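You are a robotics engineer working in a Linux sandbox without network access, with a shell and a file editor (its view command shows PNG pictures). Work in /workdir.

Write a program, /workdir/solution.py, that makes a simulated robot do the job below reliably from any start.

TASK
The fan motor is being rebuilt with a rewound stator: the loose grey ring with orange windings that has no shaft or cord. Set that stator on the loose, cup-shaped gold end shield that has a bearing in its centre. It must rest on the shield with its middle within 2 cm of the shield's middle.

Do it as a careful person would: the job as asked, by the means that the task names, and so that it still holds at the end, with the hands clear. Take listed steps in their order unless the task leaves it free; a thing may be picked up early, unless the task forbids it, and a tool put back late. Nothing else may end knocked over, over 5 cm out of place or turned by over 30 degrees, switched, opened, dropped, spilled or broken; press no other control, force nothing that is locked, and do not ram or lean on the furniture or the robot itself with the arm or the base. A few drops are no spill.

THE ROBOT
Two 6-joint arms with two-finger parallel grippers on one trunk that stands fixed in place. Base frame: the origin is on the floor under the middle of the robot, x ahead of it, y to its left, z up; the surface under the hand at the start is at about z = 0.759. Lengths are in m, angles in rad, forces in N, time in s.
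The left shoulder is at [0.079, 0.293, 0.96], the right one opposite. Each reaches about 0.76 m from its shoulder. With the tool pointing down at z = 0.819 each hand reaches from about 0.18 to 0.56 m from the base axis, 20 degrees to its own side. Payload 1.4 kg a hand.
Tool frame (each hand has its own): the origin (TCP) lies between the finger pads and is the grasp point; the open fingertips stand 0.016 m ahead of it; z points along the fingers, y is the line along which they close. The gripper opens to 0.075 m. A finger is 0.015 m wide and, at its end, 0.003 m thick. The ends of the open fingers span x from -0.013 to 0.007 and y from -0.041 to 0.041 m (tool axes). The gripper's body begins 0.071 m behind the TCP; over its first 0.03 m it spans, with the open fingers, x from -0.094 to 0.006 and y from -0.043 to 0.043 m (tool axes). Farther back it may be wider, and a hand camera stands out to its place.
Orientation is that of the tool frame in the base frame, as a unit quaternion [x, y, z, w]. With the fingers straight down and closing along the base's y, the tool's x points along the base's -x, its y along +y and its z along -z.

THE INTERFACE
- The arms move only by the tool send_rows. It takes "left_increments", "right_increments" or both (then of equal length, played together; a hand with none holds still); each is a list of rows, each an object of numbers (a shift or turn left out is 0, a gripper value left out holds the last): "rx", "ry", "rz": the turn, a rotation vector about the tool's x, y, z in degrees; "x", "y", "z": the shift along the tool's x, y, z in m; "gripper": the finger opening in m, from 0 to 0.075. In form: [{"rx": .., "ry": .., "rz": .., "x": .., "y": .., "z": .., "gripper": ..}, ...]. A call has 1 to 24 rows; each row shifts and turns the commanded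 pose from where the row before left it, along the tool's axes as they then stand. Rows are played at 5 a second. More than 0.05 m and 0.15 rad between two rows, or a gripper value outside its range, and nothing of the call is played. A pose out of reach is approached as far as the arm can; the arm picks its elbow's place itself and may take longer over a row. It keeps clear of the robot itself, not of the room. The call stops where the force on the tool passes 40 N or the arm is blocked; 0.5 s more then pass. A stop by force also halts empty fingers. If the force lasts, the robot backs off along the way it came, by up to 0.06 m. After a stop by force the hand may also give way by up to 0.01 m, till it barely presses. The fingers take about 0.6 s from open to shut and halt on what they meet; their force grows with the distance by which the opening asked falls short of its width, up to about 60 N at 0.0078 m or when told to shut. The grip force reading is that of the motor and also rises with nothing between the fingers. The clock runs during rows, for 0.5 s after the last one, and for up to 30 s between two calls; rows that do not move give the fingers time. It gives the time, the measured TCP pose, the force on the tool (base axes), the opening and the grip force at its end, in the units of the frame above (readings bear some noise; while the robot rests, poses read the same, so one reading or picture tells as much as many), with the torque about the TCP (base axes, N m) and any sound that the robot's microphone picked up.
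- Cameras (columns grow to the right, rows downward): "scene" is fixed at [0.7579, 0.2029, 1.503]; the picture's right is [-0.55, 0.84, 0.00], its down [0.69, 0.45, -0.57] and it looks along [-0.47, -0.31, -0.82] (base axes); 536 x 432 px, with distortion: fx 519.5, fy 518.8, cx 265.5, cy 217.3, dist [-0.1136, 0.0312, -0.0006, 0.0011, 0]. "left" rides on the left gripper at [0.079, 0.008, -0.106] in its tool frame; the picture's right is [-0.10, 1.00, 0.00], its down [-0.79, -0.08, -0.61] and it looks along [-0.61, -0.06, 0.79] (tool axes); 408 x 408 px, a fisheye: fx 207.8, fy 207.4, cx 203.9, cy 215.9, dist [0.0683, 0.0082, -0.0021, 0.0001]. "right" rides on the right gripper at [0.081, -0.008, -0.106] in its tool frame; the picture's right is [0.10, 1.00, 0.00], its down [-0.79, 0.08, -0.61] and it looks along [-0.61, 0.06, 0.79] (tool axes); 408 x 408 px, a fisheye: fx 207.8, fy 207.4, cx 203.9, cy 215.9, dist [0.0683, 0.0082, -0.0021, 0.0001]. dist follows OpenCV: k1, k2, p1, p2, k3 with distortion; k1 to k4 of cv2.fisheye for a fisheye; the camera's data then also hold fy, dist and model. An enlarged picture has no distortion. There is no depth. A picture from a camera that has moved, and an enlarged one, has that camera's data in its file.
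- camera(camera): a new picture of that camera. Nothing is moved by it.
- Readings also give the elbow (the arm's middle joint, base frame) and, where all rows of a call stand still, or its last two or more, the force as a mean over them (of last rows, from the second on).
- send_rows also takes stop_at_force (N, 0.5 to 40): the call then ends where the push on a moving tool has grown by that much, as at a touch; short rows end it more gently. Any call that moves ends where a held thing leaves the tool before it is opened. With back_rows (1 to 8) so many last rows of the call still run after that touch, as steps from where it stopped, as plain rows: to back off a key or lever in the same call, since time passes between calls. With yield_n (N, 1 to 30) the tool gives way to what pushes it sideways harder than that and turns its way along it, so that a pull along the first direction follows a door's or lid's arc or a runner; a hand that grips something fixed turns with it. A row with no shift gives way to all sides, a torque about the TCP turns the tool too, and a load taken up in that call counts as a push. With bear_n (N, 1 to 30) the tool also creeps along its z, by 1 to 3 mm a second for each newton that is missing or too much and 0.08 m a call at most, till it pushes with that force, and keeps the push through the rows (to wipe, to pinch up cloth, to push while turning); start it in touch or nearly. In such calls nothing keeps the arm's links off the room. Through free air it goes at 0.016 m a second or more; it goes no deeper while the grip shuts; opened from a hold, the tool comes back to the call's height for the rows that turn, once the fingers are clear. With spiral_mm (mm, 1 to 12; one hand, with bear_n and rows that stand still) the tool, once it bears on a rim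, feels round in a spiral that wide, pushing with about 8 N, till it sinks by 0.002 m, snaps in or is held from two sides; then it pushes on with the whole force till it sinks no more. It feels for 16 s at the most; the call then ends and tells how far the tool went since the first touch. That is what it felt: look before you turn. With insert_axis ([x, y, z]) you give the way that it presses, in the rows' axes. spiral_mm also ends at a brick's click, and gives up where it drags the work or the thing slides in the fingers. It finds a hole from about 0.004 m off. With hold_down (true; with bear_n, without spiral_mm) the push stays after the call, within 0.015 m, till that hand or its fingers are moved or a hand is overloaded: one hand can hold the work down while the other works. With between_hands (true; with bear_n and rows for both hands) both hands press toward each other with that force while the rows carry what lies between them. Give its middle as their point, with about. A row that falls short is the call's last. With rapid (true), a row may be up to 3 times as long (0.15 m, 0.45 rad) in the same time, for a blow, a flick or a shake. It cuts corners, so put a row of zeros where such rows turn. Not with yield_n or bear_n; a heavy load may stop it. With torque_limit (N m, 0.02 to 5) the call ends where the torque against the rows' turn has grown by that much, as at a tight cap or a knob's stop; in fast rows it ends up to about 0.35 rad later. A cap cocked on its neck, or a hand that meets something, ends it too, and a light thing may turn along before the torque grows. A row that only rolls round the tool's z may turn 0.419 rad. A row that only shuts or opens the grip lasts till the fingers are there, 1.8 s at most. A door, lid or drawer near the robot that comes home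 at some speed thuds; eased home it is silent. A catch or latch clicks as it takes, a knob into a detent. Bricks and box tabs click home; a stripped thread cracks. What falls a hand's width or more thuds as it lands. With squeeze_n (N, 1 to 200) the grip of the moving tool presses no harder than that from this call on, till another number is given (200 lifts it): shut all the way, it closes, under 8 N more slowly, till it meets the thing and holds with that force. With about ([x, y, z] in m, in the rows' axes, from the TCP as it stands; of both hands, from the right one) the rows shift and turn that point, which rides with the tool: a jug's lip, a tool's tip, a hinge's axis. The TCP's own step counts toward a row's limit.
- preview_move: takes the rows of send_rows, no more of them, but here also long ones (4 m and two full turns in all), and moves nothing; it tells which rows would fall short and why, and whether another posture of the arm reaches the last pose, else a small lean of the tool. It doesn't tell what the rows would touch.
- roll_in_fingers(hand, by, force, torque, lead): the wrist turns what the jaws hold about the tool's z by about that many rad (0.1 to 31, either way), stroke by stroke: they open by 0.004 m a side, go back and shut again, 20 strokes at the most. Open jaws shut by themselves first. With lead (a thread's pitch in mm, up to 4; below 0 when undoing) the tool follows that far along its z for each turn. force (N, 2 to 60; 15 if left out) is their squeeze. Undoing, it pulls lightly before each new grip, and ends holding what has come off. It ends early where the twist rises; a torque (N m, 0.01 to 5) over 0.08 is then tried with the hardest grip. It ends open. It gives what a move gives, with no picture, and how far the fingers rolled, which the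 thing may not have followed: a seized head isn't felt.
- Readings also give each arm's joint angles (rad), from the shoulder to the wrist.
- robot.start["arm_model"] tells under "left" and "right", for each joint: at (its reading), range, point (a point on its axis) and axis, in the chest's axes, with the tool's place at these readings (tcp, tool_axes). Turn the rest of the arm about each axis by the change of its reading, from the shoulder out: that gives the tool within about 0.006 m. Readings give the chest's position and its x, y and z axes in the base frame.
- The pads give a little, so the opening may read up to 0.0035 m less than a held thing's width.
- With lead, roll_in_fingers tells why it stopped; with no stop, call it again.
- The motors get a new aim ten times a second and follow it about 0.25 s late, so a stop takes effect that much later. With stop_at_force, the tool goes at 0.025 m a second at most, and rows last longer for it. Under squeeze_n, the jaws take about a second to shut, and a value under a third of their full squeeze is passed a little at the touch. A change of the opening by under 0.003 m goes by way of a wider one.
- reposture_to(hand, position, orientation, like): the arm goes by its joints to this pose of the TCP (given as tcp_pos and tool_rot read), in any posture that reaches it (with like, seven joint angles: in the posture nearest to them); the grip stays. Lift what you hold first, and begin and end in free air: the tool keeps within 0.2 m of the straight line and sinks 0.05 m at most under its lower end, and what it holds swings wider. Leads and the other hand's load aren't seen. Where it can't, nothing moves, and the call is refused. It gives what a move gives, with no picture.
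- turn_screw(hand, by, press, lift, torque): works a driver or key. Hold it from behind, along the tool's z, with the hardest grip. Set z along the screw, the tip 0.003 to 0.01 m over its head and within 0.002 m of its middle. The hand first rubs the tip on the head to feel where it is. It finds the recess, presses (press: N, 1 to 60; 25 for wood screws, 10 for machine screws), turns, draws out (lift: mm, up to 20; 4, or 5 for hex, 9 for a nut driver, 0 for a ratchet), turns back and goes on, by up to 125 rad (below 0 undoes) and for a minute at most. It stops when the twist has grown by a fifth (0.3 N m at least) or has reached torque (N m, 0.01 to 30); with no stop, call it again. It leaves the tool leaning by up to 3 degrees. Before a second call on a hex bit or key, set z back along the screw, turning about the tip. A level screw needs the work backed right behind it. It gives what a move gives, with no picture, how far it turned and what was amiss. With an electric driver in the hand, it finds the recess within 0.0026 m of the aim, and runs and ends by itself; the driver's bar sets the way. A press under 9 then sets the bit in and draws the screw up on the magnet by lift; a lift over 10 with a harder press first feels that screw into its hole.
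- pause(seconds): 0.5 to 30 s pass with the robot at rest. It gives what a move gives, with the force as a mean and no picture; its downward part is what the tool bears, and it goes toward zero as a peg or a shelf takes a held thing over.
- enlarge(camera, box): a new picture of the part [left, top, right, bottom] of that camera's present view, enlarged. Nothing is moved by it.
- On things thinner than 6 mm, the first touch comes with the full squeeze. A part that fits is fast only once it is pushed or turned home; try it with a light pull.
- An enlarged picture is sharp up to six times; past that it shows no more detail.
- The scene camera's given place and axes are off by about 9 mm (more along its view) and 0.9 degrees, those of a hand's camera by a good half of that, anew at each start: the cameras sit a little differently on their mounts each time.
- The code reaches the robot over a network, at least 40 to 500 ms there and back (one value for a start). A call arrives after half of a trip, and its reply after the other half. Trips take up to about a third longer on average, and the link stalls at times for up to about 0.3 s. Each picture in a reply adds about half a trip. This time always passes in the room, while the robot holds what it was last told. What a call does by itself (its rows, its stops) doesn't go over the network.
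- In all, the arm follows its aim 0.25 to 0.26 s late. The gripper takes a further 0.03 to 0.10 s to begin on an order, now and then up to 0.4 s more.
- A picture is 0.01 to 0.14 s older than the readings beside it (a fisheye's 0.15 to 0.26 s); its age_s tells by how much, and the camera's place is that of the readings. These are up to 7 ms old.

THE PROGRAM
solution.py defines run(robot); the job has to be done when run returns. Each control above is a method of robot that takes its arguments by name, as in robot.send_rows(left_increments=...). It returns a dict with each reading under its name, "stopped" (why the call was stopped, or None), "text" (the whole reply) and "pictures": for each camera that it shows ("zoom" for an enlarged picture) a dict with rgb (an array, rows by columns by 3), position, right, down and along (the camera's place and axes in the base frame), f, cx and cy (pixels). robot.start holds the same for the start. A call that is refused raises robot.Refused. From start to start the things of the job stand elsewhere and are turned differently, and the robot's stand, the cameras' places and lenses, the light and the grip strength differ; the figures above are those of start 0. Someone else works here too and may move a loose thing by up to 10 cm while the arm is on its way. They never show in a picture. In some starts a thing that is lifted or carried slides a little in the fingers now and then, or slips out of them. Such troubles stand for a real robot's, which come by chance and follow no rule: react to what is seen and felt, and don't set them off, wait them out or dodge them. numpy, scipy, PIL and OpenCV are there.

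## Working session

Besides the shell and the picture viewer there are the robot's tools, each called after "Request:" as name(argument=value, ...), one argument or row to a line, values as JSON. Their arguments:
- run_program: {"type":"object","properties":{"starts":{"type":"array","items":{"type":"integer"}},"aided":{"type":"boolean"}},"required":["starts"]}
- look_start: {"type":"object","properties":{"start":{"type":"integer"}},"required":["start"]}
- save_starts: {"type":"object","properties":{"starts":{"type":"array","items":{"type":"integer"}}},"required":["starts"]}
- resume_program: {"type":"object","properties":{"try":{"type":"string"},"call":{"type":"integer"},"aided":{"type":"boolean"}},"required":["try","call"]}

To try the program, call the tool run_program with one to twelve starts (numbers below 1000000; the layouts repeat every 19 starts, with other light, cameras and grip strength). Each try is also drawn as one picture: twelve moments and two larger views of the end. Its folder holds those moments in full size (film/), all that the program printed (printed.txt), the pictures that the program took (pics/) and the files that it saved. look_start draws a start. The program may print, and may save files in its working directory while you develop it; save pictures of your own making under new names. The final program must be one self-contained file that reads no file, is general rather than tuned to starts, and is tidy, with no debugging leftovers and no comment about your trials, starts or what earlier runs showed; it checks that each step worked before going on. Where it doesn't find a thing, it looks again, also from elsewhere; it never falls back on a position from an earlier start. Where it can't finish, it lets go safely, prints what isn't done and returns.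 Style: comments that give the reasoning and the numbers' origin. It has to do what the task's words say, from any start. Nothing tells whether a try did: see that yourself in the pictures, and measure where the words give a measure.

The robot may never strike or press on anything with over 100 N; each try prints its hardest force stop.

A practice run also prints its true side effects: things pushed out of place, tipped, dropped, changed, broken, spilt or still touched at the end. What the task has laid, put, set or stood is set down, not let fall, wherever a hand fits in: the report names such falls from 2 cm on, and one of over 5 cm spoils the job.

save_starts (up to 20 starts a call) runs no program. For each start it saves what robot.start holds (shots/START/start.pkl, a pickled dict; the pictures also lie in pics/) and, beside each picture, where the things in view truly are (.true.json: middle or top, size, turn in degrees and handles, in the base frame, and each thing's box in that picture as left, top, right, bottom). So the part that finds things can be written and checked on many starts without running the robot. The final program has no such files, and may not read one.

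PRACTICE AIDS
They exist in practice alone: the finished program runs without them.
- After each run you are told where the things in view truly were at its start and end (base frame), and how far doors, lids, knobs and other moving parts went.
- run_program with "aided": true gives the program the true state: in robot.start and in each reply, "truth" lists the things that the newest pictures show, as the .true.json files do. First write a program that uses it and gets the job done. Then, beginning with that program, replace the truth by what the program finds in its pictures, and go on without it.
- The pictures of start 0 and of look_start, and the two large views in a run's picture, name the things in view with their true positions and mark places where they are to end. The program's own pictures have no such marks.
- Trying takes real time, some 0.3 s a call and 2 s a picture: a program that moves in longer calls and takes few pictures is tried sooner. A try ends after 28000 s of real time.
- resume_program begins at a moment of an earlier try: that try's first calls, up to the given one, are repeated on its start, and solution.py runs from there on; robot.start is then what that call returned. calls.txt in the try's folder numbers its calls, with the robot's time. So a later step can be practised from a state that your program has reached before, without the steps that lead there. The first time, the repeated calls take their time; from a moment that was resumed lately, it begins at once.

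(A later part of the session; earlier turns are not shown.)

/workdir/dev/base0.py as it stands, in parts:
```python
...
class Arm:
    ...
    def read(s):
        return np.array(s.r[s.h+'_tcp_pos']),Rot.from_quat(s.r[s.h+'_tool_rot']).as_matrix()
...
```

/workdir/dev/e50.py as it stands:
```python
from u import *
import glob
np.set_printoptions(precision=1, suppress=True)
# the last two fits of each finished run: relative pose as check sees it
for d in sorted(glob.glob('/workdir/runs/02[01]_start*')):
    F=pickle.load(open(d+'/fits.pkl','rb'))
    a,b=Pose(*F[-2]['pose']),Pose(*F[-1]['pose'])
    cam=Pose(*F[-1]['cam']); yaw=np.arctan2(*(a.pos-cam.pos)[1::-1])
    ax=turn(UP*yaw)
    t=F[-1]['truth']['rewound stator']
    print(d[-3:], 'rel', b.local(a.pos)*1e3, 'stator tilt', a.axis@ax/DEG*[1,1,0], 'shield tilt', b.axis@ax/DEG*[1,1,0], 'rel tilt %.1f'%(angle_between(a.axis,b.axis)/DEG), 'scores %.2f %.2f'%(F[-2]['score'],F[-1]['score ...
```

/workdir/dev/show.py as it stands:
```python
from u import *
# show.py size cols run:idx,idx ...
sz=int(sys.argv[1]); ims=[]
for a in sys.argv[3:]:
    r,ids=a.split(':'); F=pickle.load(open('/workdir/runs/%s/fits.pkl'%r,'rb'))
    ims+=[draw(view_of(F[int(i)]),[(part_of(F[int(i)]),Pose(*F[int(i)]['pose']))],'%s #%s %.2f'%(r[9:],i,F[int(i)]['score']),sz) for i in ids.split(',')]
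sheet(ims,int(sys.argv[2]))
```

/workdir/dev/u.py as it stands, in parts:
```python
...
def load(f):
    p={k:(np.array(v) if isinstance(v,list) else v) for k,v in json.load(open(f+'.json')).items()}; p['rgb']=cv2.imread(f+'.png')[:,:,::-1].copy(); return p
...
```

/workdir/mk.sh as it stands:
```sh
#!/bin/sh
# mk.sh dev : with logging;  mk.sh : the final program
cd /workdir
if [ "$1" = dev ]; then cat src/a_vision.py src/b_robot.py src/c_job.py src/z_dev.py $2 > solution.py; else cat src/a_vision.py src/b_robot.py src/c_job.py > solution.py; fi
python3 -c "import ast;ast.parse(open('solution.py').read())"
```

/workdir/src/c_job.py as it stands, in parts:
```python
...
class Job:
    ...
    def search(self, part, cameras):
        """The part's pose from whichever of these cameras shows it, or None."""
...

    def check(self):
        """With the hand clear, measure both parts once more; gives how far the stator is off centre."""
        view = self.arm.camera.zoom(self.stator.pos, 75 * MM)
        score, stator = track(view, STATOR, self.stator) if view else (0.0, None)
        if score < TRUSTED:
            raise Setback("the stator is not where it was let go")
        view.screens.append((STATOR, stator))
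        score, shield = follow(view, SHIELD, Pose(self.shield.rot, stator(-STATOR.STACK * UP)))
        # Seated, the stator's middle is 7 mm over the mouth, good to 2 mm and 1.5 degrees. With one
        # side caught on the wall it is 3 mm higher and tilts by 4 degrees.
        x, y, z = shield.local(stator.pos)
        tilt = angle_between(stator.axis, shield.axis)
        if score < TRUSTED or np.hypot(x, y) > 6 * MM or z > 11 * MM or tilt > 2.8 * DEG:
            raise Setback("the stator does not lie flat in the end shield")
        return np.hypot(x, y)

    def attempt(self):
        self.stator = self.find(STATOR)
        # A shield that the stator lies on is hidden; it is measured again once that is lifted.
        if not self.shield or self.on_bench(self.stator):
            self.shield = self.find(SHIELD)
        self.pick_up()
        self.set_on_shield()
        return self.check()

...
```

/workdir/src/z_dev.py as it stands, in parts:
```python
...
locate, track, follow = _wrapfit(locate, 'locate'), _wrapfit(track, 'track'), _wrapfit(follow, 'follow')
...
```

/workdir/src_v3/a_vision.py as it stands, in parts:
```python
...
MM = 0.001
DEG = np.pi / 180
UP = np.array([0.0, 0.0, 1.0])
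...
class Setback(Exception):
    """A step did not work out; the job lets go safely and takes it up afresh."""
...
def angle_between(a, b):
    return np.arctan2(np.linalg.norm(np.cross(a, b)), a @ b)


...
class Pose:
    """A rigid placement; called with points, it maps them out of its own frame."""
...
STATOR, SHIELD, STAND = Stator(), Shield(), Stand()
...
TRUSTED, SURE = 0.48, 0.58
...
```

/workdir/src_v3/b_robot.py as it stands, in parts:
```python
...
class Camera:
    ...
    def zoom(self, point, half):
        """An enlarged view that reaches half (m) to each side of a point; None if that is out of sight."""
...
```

Request:
run_program(
  starts=[133,135,136,143,144,145,146,147,148,149,150,151],
  aided=true,
)

```text
start 133: the program ran to its end; ended at 101 s after 79 calls; force stops 0; side effects: none; picture: runs/023_start133/film.png
truly, at the start (base frame, m): rewound stator middle [0.558, -0.098, 0.782], turned 14.0 degrees; front end shield middle [0.45, 0.059, 0.771], turned 143.0 degrees; plain yoke clamp middle [0.629, 0.175, 0.763], turned 67.0 degrees; worn bearing middle [0.52, 0.367, 0.763], turned -45.0 degrees; left front guard clip middle [0.464, 0.453, 0.838], turned to 90.0 degrees (shut 0.0, open 90.0); motor cover middle [0.55, 0.46, 0.865], turned 42.0 degrees
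truly, at the end (base frame, m): rewound stator middle [0.46, 0.066, 0.79], turned 35.0 degrees; front end shield middle [0.458, 0.066, 0.771], turned 140.0 degrees; long self-tapping screw middle [0.58, 0.169, 0.763], turned -109.0 degrees; motor screw middle [0.617, 0.188, 0.763], turned 138.0 degrees; plain yoke clamp middle [0.629, 0.175, 0.763], turned 67.0 degrees; fibre spacer middle [0.697, 0.251, 0.761], turned -70.0 degrees; worn bearing middle [0.52, 0.367, 0.763], turned -45.0 degrees; lead ends middle [0.8, 0.139, 0.761], turned -45.0 degrees; green motor lead middle [0.792, 0.221, 0.768]; left front guard clip middle [0.464, 0.453, 0.838], turned to 90.0 degrees (shut 0.0, open 90.0); cross-head screwdriver middle [0.832, 0.164, 0.771], turned 88.0 degrees; steel-bushed yoke clamp middle [0.838, 0.056, 0.763], turned 5.0 degrees; right front guard clip middle [0.659, 0.407, 0.815], turned to 90.0 degrees (shut 0.0, open 90.0); motor cover middle [0.55, 0.46, 0.865], turned 42.0 degrees; rear end shield middle [0.769, 0.328, 0.797], turned -46.0 degrees; wound stator middle [0.791, 0.305, 0.797], turned -46.0 degrees
truly, parts that move: left front guard clip turns from 0 (shut) to 90 (open) degrees: 90 at the start, 90 to 90 on the way, 90 at the end; meter switch turns from 0 (shut) to 90 (open) degrees: 0 at the start, 0 to 0 on the way, 0 at the end; rotor shaft turns from 0 (shut) to 360 (open) degrees: 0 at the start, 0 to 0 on the way, 0 at the end; right front guard clip turns from 0 (shut) to 90 (open) degrees: 90 at the start, 90 to 90 on the way, 90 at the end
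choose_posture right lean 44 yaw 23
enter True
Done: the stator rests in the end shield, 2 mm off its middle.

start 135: the program ran to its end; ended at 110 s after 94 calls; force stops 0; side effects: none; picture: runs/023_start135/film.png
truly, at the start (base frame, m): rewound stator middle [0.625, -0.107, 0.782], turned 2.0 degrees; front end shield middle [0.359, 0.123, 0.771], turned -68.0 degrees; long self-tapping screw middle [0.615, 0.204, 0.763], turned -109.0 degrees; motor screw middle [0.652, 0.224, 0.763], turned 138.0 degrees; plain yoke clamp middle [0.664, 0.21, 0.763], turned 67.0 degrees; worn bearing middle [0.555, 0.402, 0.763], turned -45.0 degrees; left front guard clip middle [0.499, 0.488, 0.838], turned to 90.0 degrees (shut 0.0, open 90.0)
truly, at the end (base frame, m): rewound stator middle [0.361, 0.129, 0.79], turned 36.0 degrees; front end shield middle [0.361, 0.127, 0.771], turned -69.0 degrees; long self-tapping screw middle [0.615, 0.204, 0.763], turned -109.0 degrees; motor screw middle [0.652, 0.224, 0.763], turned 138.0 degrees; plain yoke clamp middle [0.664, 0.21, 0.763], turned 67.0 degrees; worn bearing middle [0.555, 0.402, 0.763], turned -45.0 degrees; left front guard clip middle [0.499, 0.488, 0.838], turned to 90.0 degrees (shut 0.0, open 90.0); fibre spacer middle [0.732, 0.286, 0.761], turned -70.0 degrees; motor cover middle [0.585, 0.495, 0.865], turned 42.0 degrees
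truly, parts that move: left front guard clip turns from 0 (shut) to 90 (open) degrees: 90 at the start, 90 to 90 on the way, 90 at the end; meter switch turns from 0 (shut) to 90 (open) degrees: 0 at the start, 0 to 0 on the way, 0 at the end
choose_posture right lean 48 yaw 20
choose_posture right lean 44 yaw 18
enter True
Done: the stator rests in the end shield, 2 mm off its middle.

start 136: the program ran to its end; ended at 84 s after 76 calls; force stops 0; side effects: none; picture: runs/023_start136/film.png
truly, at the start (base frame, m): rewound stator middle [0.532, -0.202, 0.782], turned 99.0 degrees; front end shield middle [0.369, 0.151, 0.771], turned 75.0 degrees; motor screw middle [0.617, 0.188, 0.763], turned 138.0 degrees; plain yoke clamp middle [0.629, 0.175, 0.763], turned 67.0 degrees; worn bearing middle [0.52, 0.367, 0.763], turned -45.0 degrees; left front guard clip middle [0.464, 0.453, 0.838], turned to 90.0 degrees (shut 0.0, open 90.0); motor cover middle [0.55, 0.46, 0.865], turned 42.0 degrees
truly, at the end (base frame, m): rewound stator middle [0.375, 0.158, 0.79], turned 141.0 degrees; front end shield middle [0.375, 0.158, 0.771], turned 71.0 degrees; motor screw middle [0.617, 0.188, 0.763], turned 138.0 degrees; plain yoke clamp middle [0.629, 0.175, 0.763], turned 67.0 degrees; worn bearing middle [0.52, 0.367, 0.763], turned -45.0 degrees; left front guard clip middle [0.464, 0.453, 0.838], turned to 90.0 degrees (shut 0.0, open 90.0); motor cover middle [0.55, 0.46, 0.865], turned 42.0 degrees; fibre spacer middle [0.697, 0.251, 0.761], turned -70.0 degrees; motor screw middle [0.645, 0.393, 0.763], turned 148.0 degrees; right front guard clip middle [0.659, 0.407, 0.815], turned to 90.0 degrees (shut 0.0, open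 90.0); motor cowl middle [0.597, 0.464, 0.815], turned -50.0 degrees; motor screw middle [0.664, 0.388, 0.763], turned -22.0 degrees; rear fan guard middle [0.586, 0.529, 0.835], turned -44.0 degrees; fan yoke middle [0.587, 0.527, 0.817], turned -7.0 degrees; green motor lead middle [0.792, 0.221, 0.768]; rear end shield middle [0.769, 0.328, 0.797], turned -46.0 degrees
truly, parts that move: left front guard clip turns from 0 (shut) to 90 (open) degrees: 90 at the start, 90 to 90 on the way, 90 at the end; meter switch turns from 0 (shut) to 90 (open) degrees: 0 at the start, 0 to 0 on the way, 0 at the end; right front guard clip turns from 0 (shut) to 90 (open) degrees: 90 at the start, 90 to 90 on the way, 90 at the end
choose_posture right lean 44 yaw 11
enter True
Done: the stator rests in the end shield, 2 mm off its middle.

start 143: the program ran to its end; ended at 84 s after 72 calls; force stops 0; side effects: none; picture: runs/023_start143/film.png
truly, at the start (base frame, m): rewound stator middle [0.525, -0.15, 0.782], turned -46.0 degrees; front end shield middle [0.457, -0.005, 0.771], turned -10.0 degrees
truly, at the end (base frame, m): rewound stator middle [0.466, 0.001, 0.79], turned -27.0 degrees; front end shield middle [0.465, 0.001, 0.771], turned -12.0 degrees; plain yoke clamp middle [0.699, 0.175, 0.763], turned 67.0 degrees
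truly, parts that move: left front guard clip turns from 0 (shut) to 90 (open) degrees: 90 at the start, 90 to 90 on the way, 90 at the end
choose_posture right lean 32 yaw 18
enter True
Done: the stator rests in the end shield, 2 mm off its middle.

start 144: the program ran to its end; ended at 117 s after 85 calls; force stops 0; side effects: none; picture: runs/023_start144/film.png
truly, at the start (base frame, m): rewound stator middle [0.542, -0.175, 0.782], turned -168.0 degrees; front end shield middle [0.448, 0.051, 0.771], turned -177.0 degrees; plain yoke clamp middle [0.629, 0.175, 0.763], turned 67.0 degrees; worn bearing middle [0.52, 0.367, 0.763], turned -45.0 degrees; left front guard clip middle [0.464, 0.453, 0.838], turned to 90.0 degrees (shut 0.0, open 90.0); motor cover middle [0.55, 0.46, 0.865], turned 42.0 degrees
truly, at the end (base frame, m): rewound stator middle [0.456, 0.057, 0.79], turned -140.0 degrees; front end shield middle [0.455, 0.057, 0.771], turned 179.0 degrees; long self-tapping screw middle [0.58, 0.169, 0.763], turned -109.0 degrees; motor screw middle [0.617, 0.188, 0.763], turned 138.0 degrees; plain yoke clamp middle [0.629, 0.175, 0.763], turned 67.0 degrees; worn bearing middle [0.52, 0.367, 0.763], turned -45.0 degrees; lead ends middle [0.8, 0.139, 0.761], turned -45.0 degrees; green motor lead middle [0.792, 0.221, 0.768]; left front guard clip middle [0.464, 0.453, 0.838], turned to 90.0 degrees (shut 0.0, open 90.0); cross-head screwdriver middle [0.832, 0.164, 0.771], turned 88.0 degrees; steel-bushed yoke clamp middle [0.838, 0.056, 0.763], turned 5.0 degrees; right front guard clip middle [0.659, 0.407, 0.815], turned to 90.0 degrees (shut 0.0, open 90.0); motor cover middle [0.55, 0.46, 0.865], turned 42.0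 degrees; rear end shield middle [0.769, 0.328, 0.797], turned -46.0 degrees; wound stator middle [0.791, 0.305, 0.797], turned -46.0 degrees; rotor shaft middle [0.794, 0.303, 0.797], turned to 0.0 degrees (shut 0.0, open 360.0)
truly, parts that move: left front guard clip turns from 0 (shut) to 90 (open) degrees: 90 at the start, 90 to 90 on the way, 90 at the end; meter switch turns from 0 (shut) to 90 (open) degrees: 0 at the start, 0 to 0 on the way, 0 at the end; right front guard clip turns from 0 (shut) to 90 (open) degrees: 90 at the start, 90 to 90 on the way, 90 at the end; rotor shaft turns from 0 (shut) to 360 (open) degrees: 0 at the start, 0 to 0 on the way, 0 at the end
choose_posture right lean 44 yaw 18
choose_posture right lean 44 yaw 15
enter True
Done: the stator rests in the end shield, 1 mm off its middle.

start 145: the program ran to its end; ended at 78 s after 71 calls; force stops 0; side effects: none; picture: runs/023_start145/film.png
truly, at the start (base frame, m): rewound stator middle [0.62, -0.037, 0.782], turned 9.0 degrees; front end shield middle [0.39, 0.035, 0.771], turned 50.0 degrees
truly, at the end (base frame, m): rewound stator middle [0.397, 0.041, 0.79], turned 30.0 degrees; front end shield middle [0.396, 0.04, 0.771], turned 45.0 degrees; long self-tapping screw middle [0.65, 0.169, 0.763], turned -109.0 degrees; motor screw middle [0.687, 0.188, 0.763], turned 138.0 degrees; plain yoke clamp middle [0.699, 0.175, 0.763], turned 67.0 degrees; worn bearing middle [0.59, 0.367, 0.763], turned -45.0 degrees; left front guard clip middle [0.534, 0.453, 0.838], turned to 90.0 degrees (shut 0.0, open 90.0)
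truly, parts that move: rotor shaft turns from 0 (shut) to 360 (open) degrees: 0 at the start, 0 to 0 on the way, 0 at the end; meter switch turns from 0 (shut) to 90 (open) degrees: 0 at the start, 0 to 0 on the way, 0 at the end; left front guard clip turns from 0 (shut) to 90 (open) degrees: 90 at the start, 90 to 90 on the way, 90 at the end
choose_posture right lean 44 yaw 25
enter True
Done: the stator rests in the end shield, 2 mm off its middle.

start 146: the program ran to its end; ended at 80 s after 79 calls; force stops 0; side effects: none; picture: runs/023_start146/film.png
truly, at the start (base frame, m): rewound stator middle [0.456, -0.07, 0.782], turned -48.0 degrees; front end shield middle [0.414, 0.11, 0.771], turned -16.0 degrees; left front guard clip middle [0.464, 0.453, 0.838], turned to 90.0 degrees (shut 0.0, open 90.0); worn bearing middle [0.519, 0.367, 0.763], turned -45.0 degrees; plain yoke clamp middle [0.629, 0.175, 0.763], turned 67.0 degrees; motor cover middle [0.55, 0.46, 0.865], turned 42.0 degrees
truly, at the end (base frame, m): rewound stator middle [0.418, 0.107, 0.79], turned -40.0 degrees; front end shield middle [0.418, 0.108, 0.771], turned -18.0 degrees; long self-tapping screw middle [0.579, 0.169, 0.763], turned -109.0 degrees; motor screw middle [0.616, 0.189, 0.763], turned 138.0 degrees; plain yoke clamp middle [0.629, 0.175, 0.763], turned 67.0 degrees; worn bearing middle [0.519, 0.367, 0.763], turned -45.0 degrees; left front guard clip middle [0.464, 0.453, 0.838], turned to 90.0 degrees (shut 0.0, open 90.0); motor cover middle [0.55, 0.46, 0.865], turned 42.0 degrees; motor cowl middle [0.597, 0.464, 0.815], turned -50.0 degrees; green motor lead middle [0.792, 0.221, 0.768]; rear end shield middle [0.769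, 0.328, 0.797], turned -46.0 degrees; cross-head screwdriver middle [0.832, 0.165, 0.771], turned 88.0 degrees; wound stator middle [0.79, 0.305, 0.797], turned -46.0 degrees
truly, parts that move: left front guard clip turns from 0 (shut) to 90 (open) degrees: 90 at the start, 90 to 90 on the way, 90 at the end
choose_posture left lean 32 yaw -42
choose_posture left lean 32 yaw -44
enter True
Done: the stator rests in the end shield, 2 mm off its middle.

start 147: the program ran to its end; ended at 319 s after 277 calls; force stops 0; side effects: none; picture: runs/023_start147/film.png
truly, at the start (base frame, m): rewound stator middle [0.575, -0.176, 0.782], turned -75.0 degrees; front end shield middle [0.401, 0.084, 0.771], turned 141.0 degrees; worn bearing middle [0.519, 0.367, 0.763], turned -45.0 degrees; left front guard clip middle [0.464, 0.453, 0.838], turned to 90.0 degrees (shut 0.0, open 90.0)
truly, at the end (base frame, m): rewound stator middle [0.402, 0.086, 0.79], turned -39.0 degrees; front end shield middle [0.402, 0.086, 0.771], turned 149.0 degrees; long self-tapping screw middle [0.579, 0.169, 0.763], turned -109.0 degrees; motor screw middle [0.616, 0.189, 0.763], turned 138.0 degrees; plain yoke clamp middle [0.629, 0.175, 0.763], turned 67.0 degrees; worn bearing middle [0.519, 0.367, 0.763], turned -45.0 degrees; left front guard clip middle [0.464, 0.453, 0.838], turned to 90.0 degrees (shut 0.0, open 90.0); motor cover middle [0.55, 0.46, 0.865], turned 42.0 degrees; right front guard clip middle [0.659, 0.408, 0.815], turned to 90.0 degrees (shut 0.0, open 90.0); green motor lead middle [0.792, 0.221, 0.768]; motor cowl middle [0.597, 0.464, 0.815], turned -50.0 degrees
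truly, parts that move: left front guard clip turns from 0 (shut) to 90 (open) degrees: 90 at the start, 90 to 90 on the way, 90 at the end; meter switch turns from 0 (shut) to 90 (open) degrees: 0 at the start, 0 to 0 on the way, 0 at the end; right front guard clip turns from 0 (shut) to 90 (open) degrees: 90 at the start, 90 to 90 on the way, 90 at the end; rotor shaft turns from 0 (shut) to 360 (open) degrees: 0 at the start, 0 to 0 on the way, 0 at the end
choose_posture right lean 36 yaw 13
enter True
Setback: the stator does not lie flat in the end shield.
choose_posture right lean 36 yaw 48
choose_posture right lean 36 yaw 50
enter True
Setback: the stator does not lie flat in the end shield.
choose_posture right lean 36 yaw 48
choose_posture right lean 36 yaw 50
enter True
Setback: the stator does not lie flat in the end shield.
choose_posture right lean 36 yaw 48
choose_posture right lean 36 yaw 49
enter True
Done: the stator rests in the end shield, 1 mm off its middle.

start 148: the program ran to its end; ended at 150 s after 145 calls; force stops 0; side effects: none; picture: runs/023_start148/film.png
truly, at the start (base frame, m): rewound stator middle [0.561, -0.097, 0.782], turned 175.0 degrees; front end shield middle [0.439, -0.056, 0.771], turned 83.0 degrees; plain yoke clamp middle [0.629, 0.175, 0.763], turned 67.0 degrees; worn bearing middle [0.52, 0.367, 0.763], turned -45.0 degrees
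truly, at the end (base frame, m): rewound stator middle [0.441, -0.055, 0.79], turned -176.0 degrees; front end shield middle [0.442, -0.055, 0.771], turned 79.0 degrees; plain yoke clamp middle [0.629, 0.175, 0.763], turned 67.0 degrees; left front guard clip middle [0.464, 0.453, 0.838], turned to 90.0 degrees (shut 0.0, open 90.0)
truly, parts that move: left front guard clip turns from 0 (shut) to 90 (open) degrees: 90 at the start, 90 to 90 on the way, 90 at the end; meter switch turns from 0 (shut) to 90 (open) degrees: 0 at the start, 0 to 0 on the way, 0 at the end
choose_posture right lean 36 yaw 21
enter True
Setback: the stator does not lie flat in the end shield.
choose_posture right lean 24 yaw 33
enter True
Done: the stator rests in the end shield, 1 mm off its middle.

start 149: the program ran to its end; ended at 95 s after 79 calls; force stops 0; side effects: none; picture: runs/023_start149/film.png
truly, at the start (base frame, m): rewound stator middle [0.483, -0.083, 0.782], turned 155.0 degrees; front end shield middle [0.38, 0.218, 0.771], turned -130.0 degrees; left front guard clip middle [0.499, 0.488, 0.838], turned to 90.0 degrees (shut 0.0, open 90.0); worn bearing middle [0.555, 0.402, 0.763], turned -45.0 degrees; long self-tapping screw middle [0.615, 0.204, 0.763], turned -109.0 degrees; motor cover middle [0.585, 0.495, 0.865], turned 42.0 degrees; motor screw middle [0.652, 0.224, 0.763], turned 138.0 degrees; plain yoke clamp middle [0.664, 0.21, 0.763], turned 67.0 degrees
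truly, at the end (base frame, m): rewound stator middle [0.389, 0.216, 0.79], turned -177.0 degrees; front end shield middle [0.387, 0.216, 0.771], turned -132.0 degrees; long self-tapping screw middle [0.615, 0.204, 0.763], turned -109.0 degrees; worn bearing middle [0.555, 0.402, 0.763], turned -45.0 degrees; left front guard clip middle [0.499, 0.488, 0.838], turned to 90.0 degrees (shut 0.0, open 90.0); motor screw middle [0.652, 0.224, 0.763], turned 138.0 degrees; plain yoke clamp middle [0.664, 0.21, 0.763], turned 67.0 degrees; motor cover middle [0.585, 0.495, 0.865], turned 42.0 degrees; motor cowl middle [0.633, 0.499, 0.815], turned -50.0 degrees; motor screw middle [0.68, 0.429, 0.763], turned 148.0 degrees; right front guard clip middle [0.695, 0.443, 0.815], turned to 90.0 degrees (shut 0.0, open 90.0); motor screw middle [0.699, 0.423, 0.763], turned -22.0 degrees; rear fan guard middle [0.621, 0.565, 0.835], turned -44.0 degrees; fan yoke middle [0.622, 0.562, 0.817], turned -7.0 degrees; fan propeller middle [0.699, 0.553, 0.841], turned 17.0 degrees; front fan guard middle [0.633, 0.568, 0.785], turned -48.0 degrees
truly, parts that move: left front guard clip turns from 0 (shut) to 90 (open) degrees: 90 at the start, 90 to 90 on the way, 90 at the end; right front guard clip turns from 0 (shut) to 90 (open) degrees: 90 at the start, 90 to 90 on the way, 90 at the end
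choose_posture left lean 36 yaw -43
choose_posture left lean 40 yaw -43
enter True
Done: the stator rests in the end shield, 1 mm off its middle.

start 150: the program ran to its end; ended at 103 s after 74 calls; force stops 0; side effects: none; picture: runs/023_start150/film.png
truly, at the start (base frame, m): rewound stator middle [0.619, -0.123, 0.782], turned 120.0 degrees; front end shield middle [0.359, 0.016, 0.771], turned 76.0 degrees; long self-tapping screw middle [0.58, 0.169, 0.763], turned -109.0 degrees; plain yoke clamp middle [0.629, 0.175, 0.763], turned 67.0 degrees; worn bearing middle [0.52, 0.367, 0.763], turned -45.0 degrees; left front guard clip middle [0.464, 0.453, 0.838], turned to 90.0 degrees (shut 0.0, open 90.0); motor cover middle [0.55, 0.46, 0.865], turned 42.0 degrees
truly, at the end (base frame, m): rewound stator middle [0.365, 0.021, 0.79], turned 148.0 degrees; front end shield middle [0.364, 0.02, 0.771], turned 73.0 degrees; long self-tapping screw middle [0.58, 0.169, 0.763], turned -109.0 degrees; motor screw middle [0.617, 0.188, 0.763], turned 138.0 degrees; plain yoke clamp middle [0.629, 0.175, 0.763], turned 67.0 degrees; left front guard clip middle [0.464, 0.453, 0.838], turned to 90.0 degrees (shut 0.0, open 90.0); worn bearing middle [0.52, 0.367, 0.763], turned -45.0 degrees
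truly, parts that move: left front guard clip turns from 0 (shut) to 90 (open) degrees: 90 at the start, 90 to 90 on the way, 90 at the end; meter switch turns from 0 (shut) to 90 (open) degrees: 0 at the start, 0 to 0 on the way, 0 at the end
choose_posture right lean 48 yaw 19
enter True
Done: the stator rests in the end shield, 1 mm off its middle.

start 151: the program ran to its end; ended at 97 s after 69 calls; force stops 0; side effects: none; picture: runs/023_start151/film.png
truly, at the start (base frame, m): rewound stator middle [0.547, -0.032, 0.782], turned 139.0 degrees; front end shield middle [0.447, 0.065, 0.771], turned 24.0 degrees; long self-tapping screw middle [0.615, 0.204, 0.763], turned -109.0 degrees; worn bearing middle [0.555, 0.402, 0.763], turned -45.0 degrees; left front guard clip middle [0.499, 0.488, 0.838], turned to 90.0 degrees (shut 0.0, open 90.0); plain yoke clamp middle [0.664, 0.21, 0.763], turned 67.0 degrees; motor cover middle [0.585, 0.495, 0.865], turned 42.0 degrees
truly, at the end (base frame, m): rewound stator middle [0.449, 0.068, 0.79], turned 151.0 degrees; front end shield middle [0.449, 0.068, 0.771], turned 21.0 degrees; long self-tapping screw middle [0.615, 0.204, 0.763], turned -109.0 degrees; motor screw middle [0.652, 0.224, 0.763], turned 138.0 degrees; plain yoke clamp middle [0.664, 0.21, 0.763], turned 67.0 degrees; worn bearing middle [0.555, 0.402, 0.763], turned -45.0 degrees; lead ends middle [0.836, 0.174, 0.761], turned -45.0 degrees; left front guard clip middle [0.499, 0.488, 0.838], turned to 90.0 degrees (shut 0.0, open 90.0)
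truly, parts that move: left front guard clip turns from 0 (shut) to 90 (open) degrees: 90 at the start, 90 to 90 on the way, 90 at the end; rotor shaft turns from 0 (shut) to 360 (open) degrees: 0 at the start, 0 to 0 on the way, 0 at the end; right front guard clip turns from 0 (shut) to 90 (open) degrees: 90 at the start, 90 to 90 on the way, 90 at the end
choose_posture right lean 44 yaw 29
enter True
Done: the stator rests in the end shield, 0 mm off its middle.
```

```bash
cd /workdir && grep -n -B7 "does not lie flat" runs/023_start147/log.txt | cut -c1-170; echo; grep -n -B7 "does not lie flat" runs/023_start148/log.txt | cut -c1-170; sed -i 's/02\[01\]_start/023_start/' dev/e50.py; cd dev; python3 e50.py
```

```text
50-   #25 track stator 0.73 at [397.7 102.7 804. ] moved [-0.4 -0.3 -0. ] tilt 1 cpu 0.1 t 76 T [403.  88. 790.] 0 [403.  87.]
51-see_held off [1.8 0.2 0.3] turned 1.0 opening 62.9
52-   #26 follow shield 0.73 at [398.7 103.8 794.9] moved [-0.4  1.  -1.6] tilt 0 cpu 0.1 t 76 T [403.  88. 790.] 0 [403.  87.]
53-step_to [ -0.9  -0.2 -19. ] -> [ -1.7   0.  -13.9] true [  0.7   0.7 -16. ] F [1.5, 2.5, -0.5] elbow 1.71
54-enter True
55-   #27 track stator 0.73 at [397.4 100.5 803.2] moved [-0.3 -2.2 -0.8] tilt 0 cpu 0.1 t 85 T [403.  87. 790.] 0 [403.  87.]
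56-   #28 follow shield 0.00 at [397.4 100.5 796.2] moved [0. 0. 0.] tilt 0 cpu 0.0 t 85 T [403.  87. 790.] 0 [403.  87.]
57:Setback: the stator does not lie flat in the end shield.
--
103-   #52 track stator 0.68 at [398.6  99.9 805.4] moved [-0.  -0.  -0.1] tilt 0 cpu 0.1 t 154 T [402.  87. 791.] 0 [403.  87.]
104-see_held off [0.1 0.  1.7] turned 0.6 opening 62.9
105-   #53 follow shield 0.68 at [399.3 100.6 796.1] moved [ 2.   0.1 -2.5] tilt 0 cpu 0.1 t 154 T [402.  87. 791.] 0 [403.  87.]
106-step_to [  0.7   0.1 -18.6] -> [ -0.9   0.  -13.7] true [ -0.6   0.8 -15. ] F [1.6, 1.5, -2.7] elbow 1.73
107-enter True
108-   #54 track stator 0.72 at [396.8  97.7 803.9] moved [-1.7 -2.2 -1.5] tilt 0 cpu 0.1 t 163 T [401.  85. 790.] 0 [402.  86.]
109-   #55 follow shield 0.00 at [396.8  97.7 796.9] moved [0. 0. 0.] tilt 0 cpu 0.0 t 163 T [401.  85. 790.] 0 [402.  86.]
110:Setback: the stator does not lie flat in the end shield.
--
164-   #83 track stator 0.69 at [397.9  97.9 803.9] moved [-0.1 -0.1 -0. ] tilt 0 cpu 0.1 t 237 T [401.  85. 790.] 1 [401.  85.]
165-see_held off [0.6 0.1 0.6] turned 0.2 opening 63.2
166-   #84 follow shield 0.70 at [398.3  98.8 795.1] moved [ 0.8  0.  -0.1] tilt 1 cpu 0.1 t 237 T [401.  85. 790.] 1 [401.  85.]
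167-step_to [ -0.7  -0.1 -19. ] -> [ -0.8  -0.2 -14.2] true [ -0.4   0.  -16. ] F [-4.6, -4.0, -1.7] elbow 1.74
168-enter True
169-   #85 track stator 0.71 at [396.9  96.1 803.2] moved [-0.9 -1.8 -0.7] tilt 0 cpu 0.1 t 246 T [401.  84. 790.] 0 [401.  85.]
170-   #86 follow shield 0.00 at [396.9  96.1 796.2] moved [0. 0. 0.] tilt 1 cpu 0.0 t 246 T [401.  84. 790.] 0 [401.  85.]
171:Setback: the stator does not lie flat in the end shield.

64-   #33 track stator 0.67 at [442.  -47.9 793.2] moved [ 0.   0.1 -0. ] tilt 0 cpu 0.1 t 73 T [441. -53. 790.] 0 [440. -54.]
65-see_held off [ 0.1 -0.1 -0.5] turned 0.3 opening 63.0
66-   #34 follow shield 0.71 at [440.9 -48.8 785.3] moved [ 0.5 -0.7 -0.2] tilt 1 cpu 0.1 t 73 T [441. -53. 790.] 0 [440. -54.]
67-step_to [  1.3  -0.1 -19. ] -> [  1.4   0.1 -15.1] true [  1.4   0.3 -16. ] F [-6.2, -3.0, 2.1] elbow 1.99
68-enter True
69-   #35 track stator 0.62 at [441.5 -48.6 793. ] moved [-0.5 -0.6 -0.2] tilt 1 cpu 0.1 t 82 T [441. -53. 790.] 0 [440. -54.]
70-   #36 follow shield 0.63 at [446.1 -44.7 771.5] moved [  4.7   3.9 -14.6] tilt 1 cpu 0.1 t 82 T [441. -53. 790.] 0 [440. -54.]
71:Setback: the stator does not lie flat in the end shield.
133 rel [ 1.7 -0.9  6.2] stator tilt [0.4 0.2 0. ] shield tilt [0.6 0.7 0. ] rel tilt 0.6 scores 0.69 0.73 0.79 0
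135 rel [1.  1.7 6.4] stator tilt [ 0.4 -0.1  0. ] shield tilt [0.2 0.1 0. ] rel tilt 0.3 scores 0.58 0.72 0.79 0
136 rel [-0.3 -1.9  5.4] stator tilt [ 0.3 -0.1  0. ] shield tilt [ 0.1 -0.6  0. ] rel tilt 0.5 scores 0.64 0.73 0.79 0
143 rel [ 1.  -1.6  6.4] stator tilt [ 0.1 -0.   0. ] shield tilt [-0.3  0.2  0. ] rel tilt 0.4 scores 0.64 0.67 0.79 0
144 rel [1.2 0.8 6.1] stator tilt [ 0.4 -0.2  0. ] shield tilt [ 0.2 -0.2  0. ] rel tilt 0.2 scores 0.68 0.75 0.79 0
145 rel [-0.6 -2.1  5.7] stator tilt [ 0.5 -0.2  0. ] shield tilt [ 0.4 -0.4  0. ] rel tilt 0.2 scores 0.59 0.68 0.79 0
146 rel [-1.8  0.6  4.9] stator tilt [0.4 0.2 0. ] shield tilt [-0.2 -0.8  0. ] rel tilt 1.2 scores 0.58 0.74 0.79 0
147 rel [-0.3 -0.5  7.3] stator tilt [ 0.1 -0.   0. ] shield tilt [-0.5  0.6  0. ] rel tilt 0.9 scores 0.69 0.78 0.79 0
148 rel [-0.7 -0.3  7.3] stator tilt [0.  0.2 0. ] shield tilt [-0.5  0.3  0. ] rel tilt 0.5 scores 0.64 0.78 0.79 0
149 rel [ 1.2 -0.7  7.4] stator tilt [ 0.1 -1.   0. ] shield tilt [-0.   0.1  0. ] rel tilt 1.1 scores 0.58 0.75 0.79 0
150 rel [ 1.2 -0.7  7.4] stator tilt [ 0.5 -0.2  0. ] shield tilt [ 0.6 -0.7  0. ] rel tilt 0.5 scores 0.67 0.79 0.79 0
151 rel [-0.3 -0.2  6.8] stator tilt [0.6 0.1 0. ] shield tilt [ 0.7 -0.3  0. ] rel tilt 0.4 scores 0.65 0.69 0.79 0
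```

```bash
cd /workdir && python3 dev/show.py 500 3 023_start147:26,28,86 023_start148:34,36 023_start150:-1
```

```text
(no output)
```

View /workdir/dev/a.png

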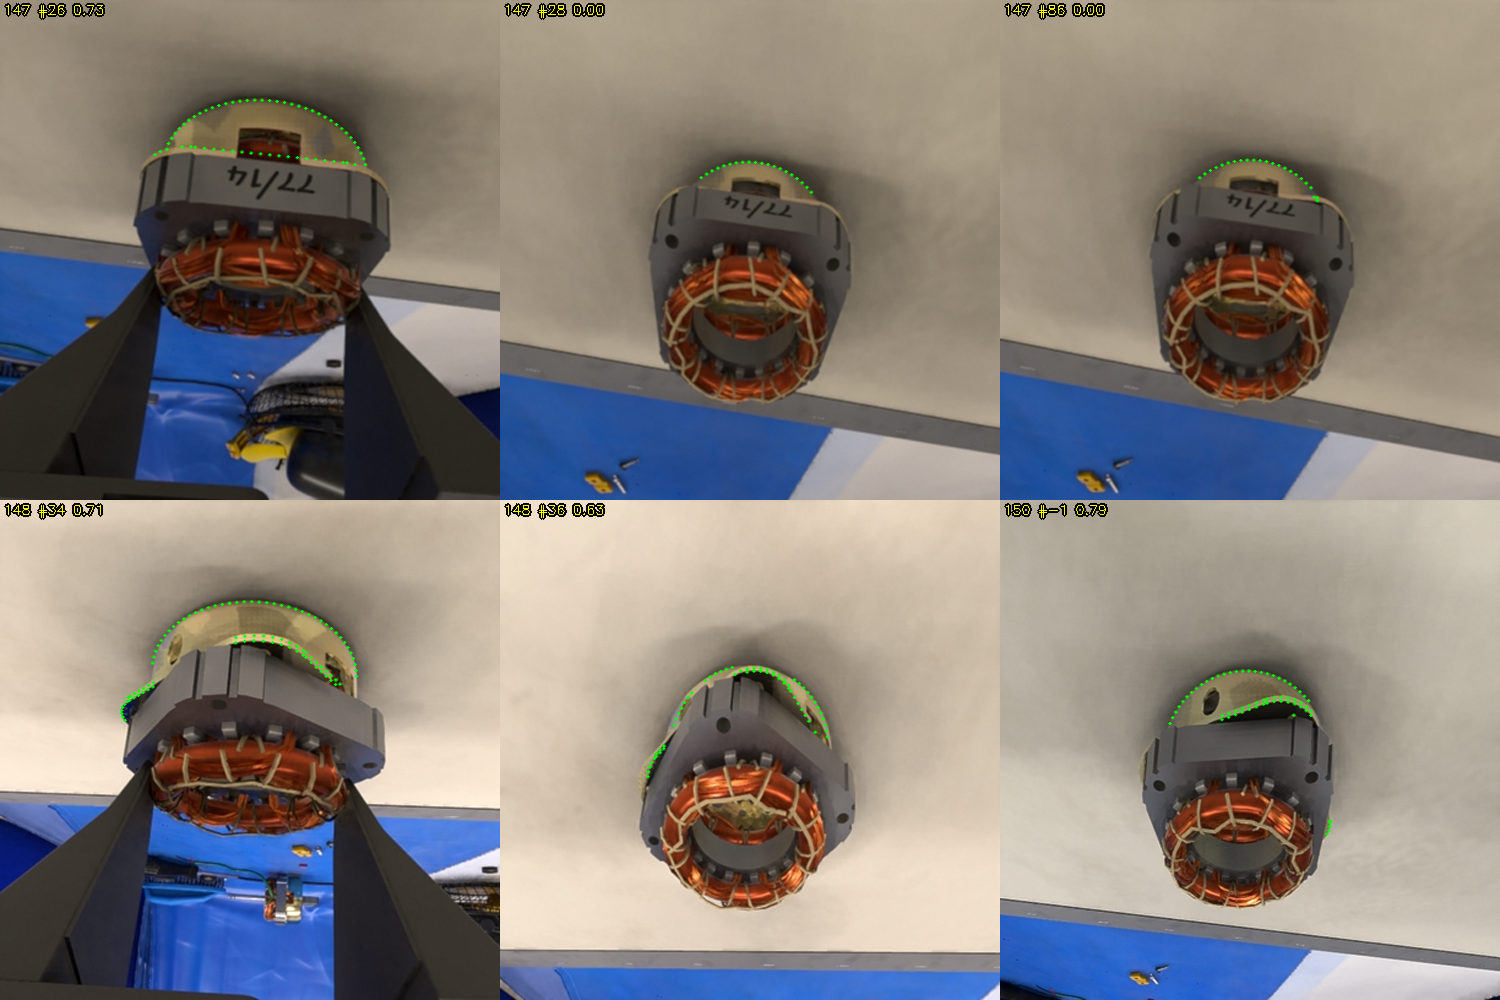

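```bash
cd /workdir/dev && cat > e51.py <<'E'
from u import *
import re
rows=[]
for d in sorted(glob.glob('/workdir/runs/02[013]_start*')):
    F=pickle.load(open(d+'/fits.pkl','rb')); L=open(d+'/log.txt').read().splitlines()
    for i,l in enumerate(L):
        if l.startswith('enter True'):
            k=int(re.search(r'#(\d+)',L[i+1]).group(1))
            a=Pose(*F[k]['pose']); j=max(n for n in range(k) if F[n]['part']!='stator' and F[n]['score']>SURE); b=Pose(*F[j]['pose'])
            t=F[k]['truth']['rewound stator']; s=F[k]['truth']['front end shield']
            print(d[-3:], k-j, 'rel', (a.pos-b.pos)*1e3, 'true', (np.array(t['centre'])-s['centre'])*1e3-[0,0,12], 'tilt up %.1f rel %.1f'%(angle_between(a.axis,UP)/DEG,angle_between(a.axis,b.axis)/DEG), 'true', t['tilt'], '%.2f'%F[k]['score'])
E
python3 e51.py
```

```text
114 1 rel [-0.1  0.8  6.2] true [0. 0. 7.] tilt up 0.1 rel 0.6 true 0 0.65
115 1 rel [1.  0.1 6.7] true [0. 0. 7.] tilt up 0.1 rel 0.9 true 0 0.64
116 1 rel [ 1.7 -0.5  7.4] true [0. 1. 7.] tilt up 0.2 rel 0.7 true 0 0.59
117 1 rel [1.5 0.1 6.1] true [0. 0. 7.] tilt up 0.6 rel 0.8 true 0 0.60
118 1 rel [0.5 0.5 6.5] true [0. 0. 7.] tilt up 0.6 rel 1.0 true 0 0.69
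119 1 rel [1.8 1.  6.4] true [0. 1. 7.] tilt up 0.1 rel 0.7 true 0 0.67
120 1 rel [1.5 0.7 5.3] true [1. 0. 7.] tilt up 0.5 rel 0.5 true 0 0.63
121 1 rel [1.6 1.4 5.6] true [1. 0. 7.] tilt up 0.2 rel 0.3 true 0 0.58
122 1 rel [1.3 0.1 6.5] true [1. 1. 7.] tilt up 0.2 rel 0.6 true 0 0.66
123 1 rel [0.8 0.9 6.2] true [1. 0. 7.] tilt up 0.5 rel 1.1 true 0 0.55
124 1 rel [1.1 0.3 7. ] true [2. 0. 7.] tilt up 0.2 rel 0.5 true 0 0.63
125 1 rel [0.4 0.2 6.3] true [0. 0. 7.] tilt up 0.1 rel 0.7 true 0 0.67
126 1 rel [ 1.  -0.6  7.3] true [1. 0. 7.] tilt up 0.5 rel 1.3 true 0 0.63
127 1 rel [0.9 1.3 6.3] true [2. 0. 7.] tilt up 0.3 rel 1.5 true 0 0.61
128 1 rel [ 3.6  1.5 10.3] true [ 0.  0. 10.] tilt up 3.9 rel 3.3 true 4 0.67
129 1 rel [-0.2 -1.   7. ] true [-1.  0.  7.] tilt up 0.3 rel 0.7 true 0 0.66
130 1 rel [0.4 0.5 9.6] true [1. 0. 7.] tilt up 0.9 rel 1.1 true 0 0.62
131 1 rel [-0.6 -1.4  9.5] true [0. 1. 7.] tilt up 0.4 rel 1.0 true 0 0.67
132 1 rel [0.  0.2 7. ] true [1. 0. 7.] tilt up 0.1 rel 0.3 true 0 0.68
133 1 rel [ 1.3 -0.2  7.5] true [2. 0. 7.] tilt up 0.4 rel 1.4 true 0 0.69
135 1 rel [0.  0.8 7.1] true [0. 2. 7.] tilt up 0.4 rel 1.1 true 0 0.58
136 1 rel [0.4 0.2 7.2] true [0. 0. 7.] tilt up 0.4 rel 1.0 true 0 0.64
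143 1 rel [1.  0.1 7.2] true [1. 0. 7.] tilt up 0.1 rel 0.2 true 0 0.64
144 1 rel [0.6 0.2 7. ] true [1. 0. 7.] tilt up 0.4 rel 0.9 true 0 0.68
145 1 rel [ 1.4 -0.2  7.3] true [1. 1. 7.] tilt up 0.6 rel 1.3 true 0 0.59
146 1 rel [ 0.  -1.7  6.5] true [ 0. -1.  7.] tilt up 0.4 rel 1.2 true 0 0.58
147 1 rel [-1.3 -3.3  8.2] true [0. 0. 7.] tilt up 0.5 rel 0.1 true 0 0.73
147 1 rel [-2.5 -2.9  7.8] true [-1. -1.  7.] tilt up 0.2 rel 0.5 true 0 0.72
147 1 rel [-1.4 -2.7  8.1] true [ 0. -1.  7.] tilt up 0.3 rel 0.8 true 0 0.71
147 1 rel [-0.9 -1.8  8.5] true [0. 0. 7.] tilt up 0.1 rel 0.5 true 0 0.69
148 1 rel [0.7 0.2 7.7] true [1. 1. 7.] tilt up 0.6 rel 0.7 true 0 0.62
148 1 rel [-0.2 -1.5  6.4] true [-1.  0.  7.] tilt up 0.2 rel 0.7 true 0 0.64
149 1 rel [ 2.8 -0.6  9.8] true [2. 0. 7.] tilt up 1.0 rel 1.3 true 0 0.58
150 1 rel [-0.2 -0.8  8.7] true [1. 1. 7.] tilt up 0.5 rel 1.5 true 0 0.67
151 1 rel [-1.9 -1.5  6.8] true [0. 0. 7.] tilt up 0.6 rel 0.9 true 0 0.65
```

```bash
cd /workdir/dev && cat > e52.py <<'E'
from u import *
# joint-level aiming errors of free-air moves
np.set_printoptions(precision=1,suppress=True,linewidth=220)
for d in sorted(glob.glob('/workdir/runs/%s_start*'%sys.argv[1])):
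    M=pickle.load(open(d+'/moves.pkl','rb'))
    E=[[[] for _ in range(2)] for _ in range(6)]; prev=None
    for m in M:
        if m['target'] is None: prev=None; continue
        free=not({'lower','set_down','release'}&set(m['ctx'])) and not ('enter' in m['ctx'] and 'dip' not in m['ctx'])
        if prev is not None and free and prev['load']==m['load'] and np.linalg.norm(m['tool1']-m['tool0'])<0.06:
            e=(m['target']-m['now1'])*m['way']*1e3
            for j in range(6):
                if abs(m['target']-m['now'])[j]>0.004: E[j][int(prev['way'][j]!=m['way'][j])].append(e[j])
        prev=m
    print(d[-3:],' | '.join('%5.1f %5.1f (%d)'%(np.median(E[j][0] or [np.nan]),np.median(E[j][1] or [np.nan]),len(E[j][1])) for j in range(6)))
E
python3 e52.py 023
```

```text
133   nan  -1.0 (1) |  -3.2  12.2 (3) |   0.5   0.7 (5) |  -7.0  -0.6 (4) |  -1.5  -0.1 (1) |   nan   0.6 (4)
135   4.1  -1.1 (3) |  -2.1  12.2 (2) |   0.0   4.5 (4) |   0.8   0.6 (5) |  -6.8  -0.1 (6) |   2.9  -2.3 (3)
136   1.3   nan (0) |   0.4  11.7 (2) |  -1.9   7.7 (1) |  -0.2  11.0 (1) |   nan  -2.0 (4) |   2.6   nan (0)
143   nan  -1.0 (1) |  -2.5   2.4 (3) |  -0.8  -0.8 (3) |  -2.5   3.6 (2) |   nan  -2.0 (4) |   nan   nan (0)
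144  -1.2   1.5 (1) |   0.1   8.2 (2) |  -8.2   2.8 (6) |  -1.9   3.2 (3) |  -3.6  -4.3 (3) |   0.7   0.3 (2)
145   nan   nan (0) |  -3.0  13.0 (2) | -10.0  -2.2 (6) |  -8.0  -6.4 (6) |  -1.9  -0.3 (1) |   nan   1.4 (1)
146  -0.2   2.8 (1) |  -3.8  10.8 (4) | -11.5   1.0 (6) |  -5.2   4.5 (4) |   1.9  -2.2 (2) |  -4.3  -0.6 (3)
147   2.4   0.9 (8) |   0.1  14.8 (15) |   0.0  -0.1 (16) |  -0.1  -3.2 (18) |  -1.5  -4.6 (10) |  -0.2  -0.6 (7)
148   1.3   0.8 (4) |  -0.7  10.6 (4) |   2.0   0.8 (9) |   3.2   0.2 (10) |  -1.9   0.5 (9) |   1.0  -2.4 (5)
149  -0.5   4.4 (1) |   1.6   nan (0) |  -2.2   3.4 (2) |  -4.8   0.9 (2) |  -2.0   3.0 (2) |   2.5   nan (0)
150   6.7  -0.1 (1) |   0.2   7.4 (3) | -11.7  -9.8 (3) |   0.3 -10.1 (5) |   5.7  -4.4 (4) |  -0.6  -7.5 (1)
151   1.0   0.2 (1) |   2.1   9.3 (2) |  -3.4   3.8 (7) |   2.2   2.1 (4) |  -0.1   1.9 (2) |   0.2   1.5 (2)
```

```bash
cd /workdir && python3 - <<'E'
p='src/c_job.py'; s=open(p).read()
old=s[s.index("    def check(self):"):s.index("    def attempt(self):")]
new='''    def check(self):
        """With the hand clear, measure the stator once more; gives how far it is off centre.

        From up here it hides the shield, which is taken from the last picture before letting go.
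        """
        view = self.arm.camera.zoom(self.stator.pos, 75 * MM)
        score, stator = track(view, STATOR, self.stator) if view else (0.0, None)
        if score < TRUSTED:
            raise Setback("the stator is not where it was let go")
        # Seated, its middle is 7 mm over the mouth, good to 3 mm and 1 degree; on the rim it is 23 mm.
        # With one side caught on the cup's wall it tilts by 4 degrees.
        x, y, z = stator.pos - self.shield.pos
        if np.hypot(x, y) > 8 * MM or abs(z - STATOR.STACK) > 6 * MM or angle_between(stator.axis, UP) > 2.5 * DEG:
            raise Setback("the stator does not lie flat in the end shield")
        return np.hypot(x, y)

'''
s=s.replace(old,new); open(p,'w').write(s)
E
./mk.sh dev
```

```text
(no output)
```

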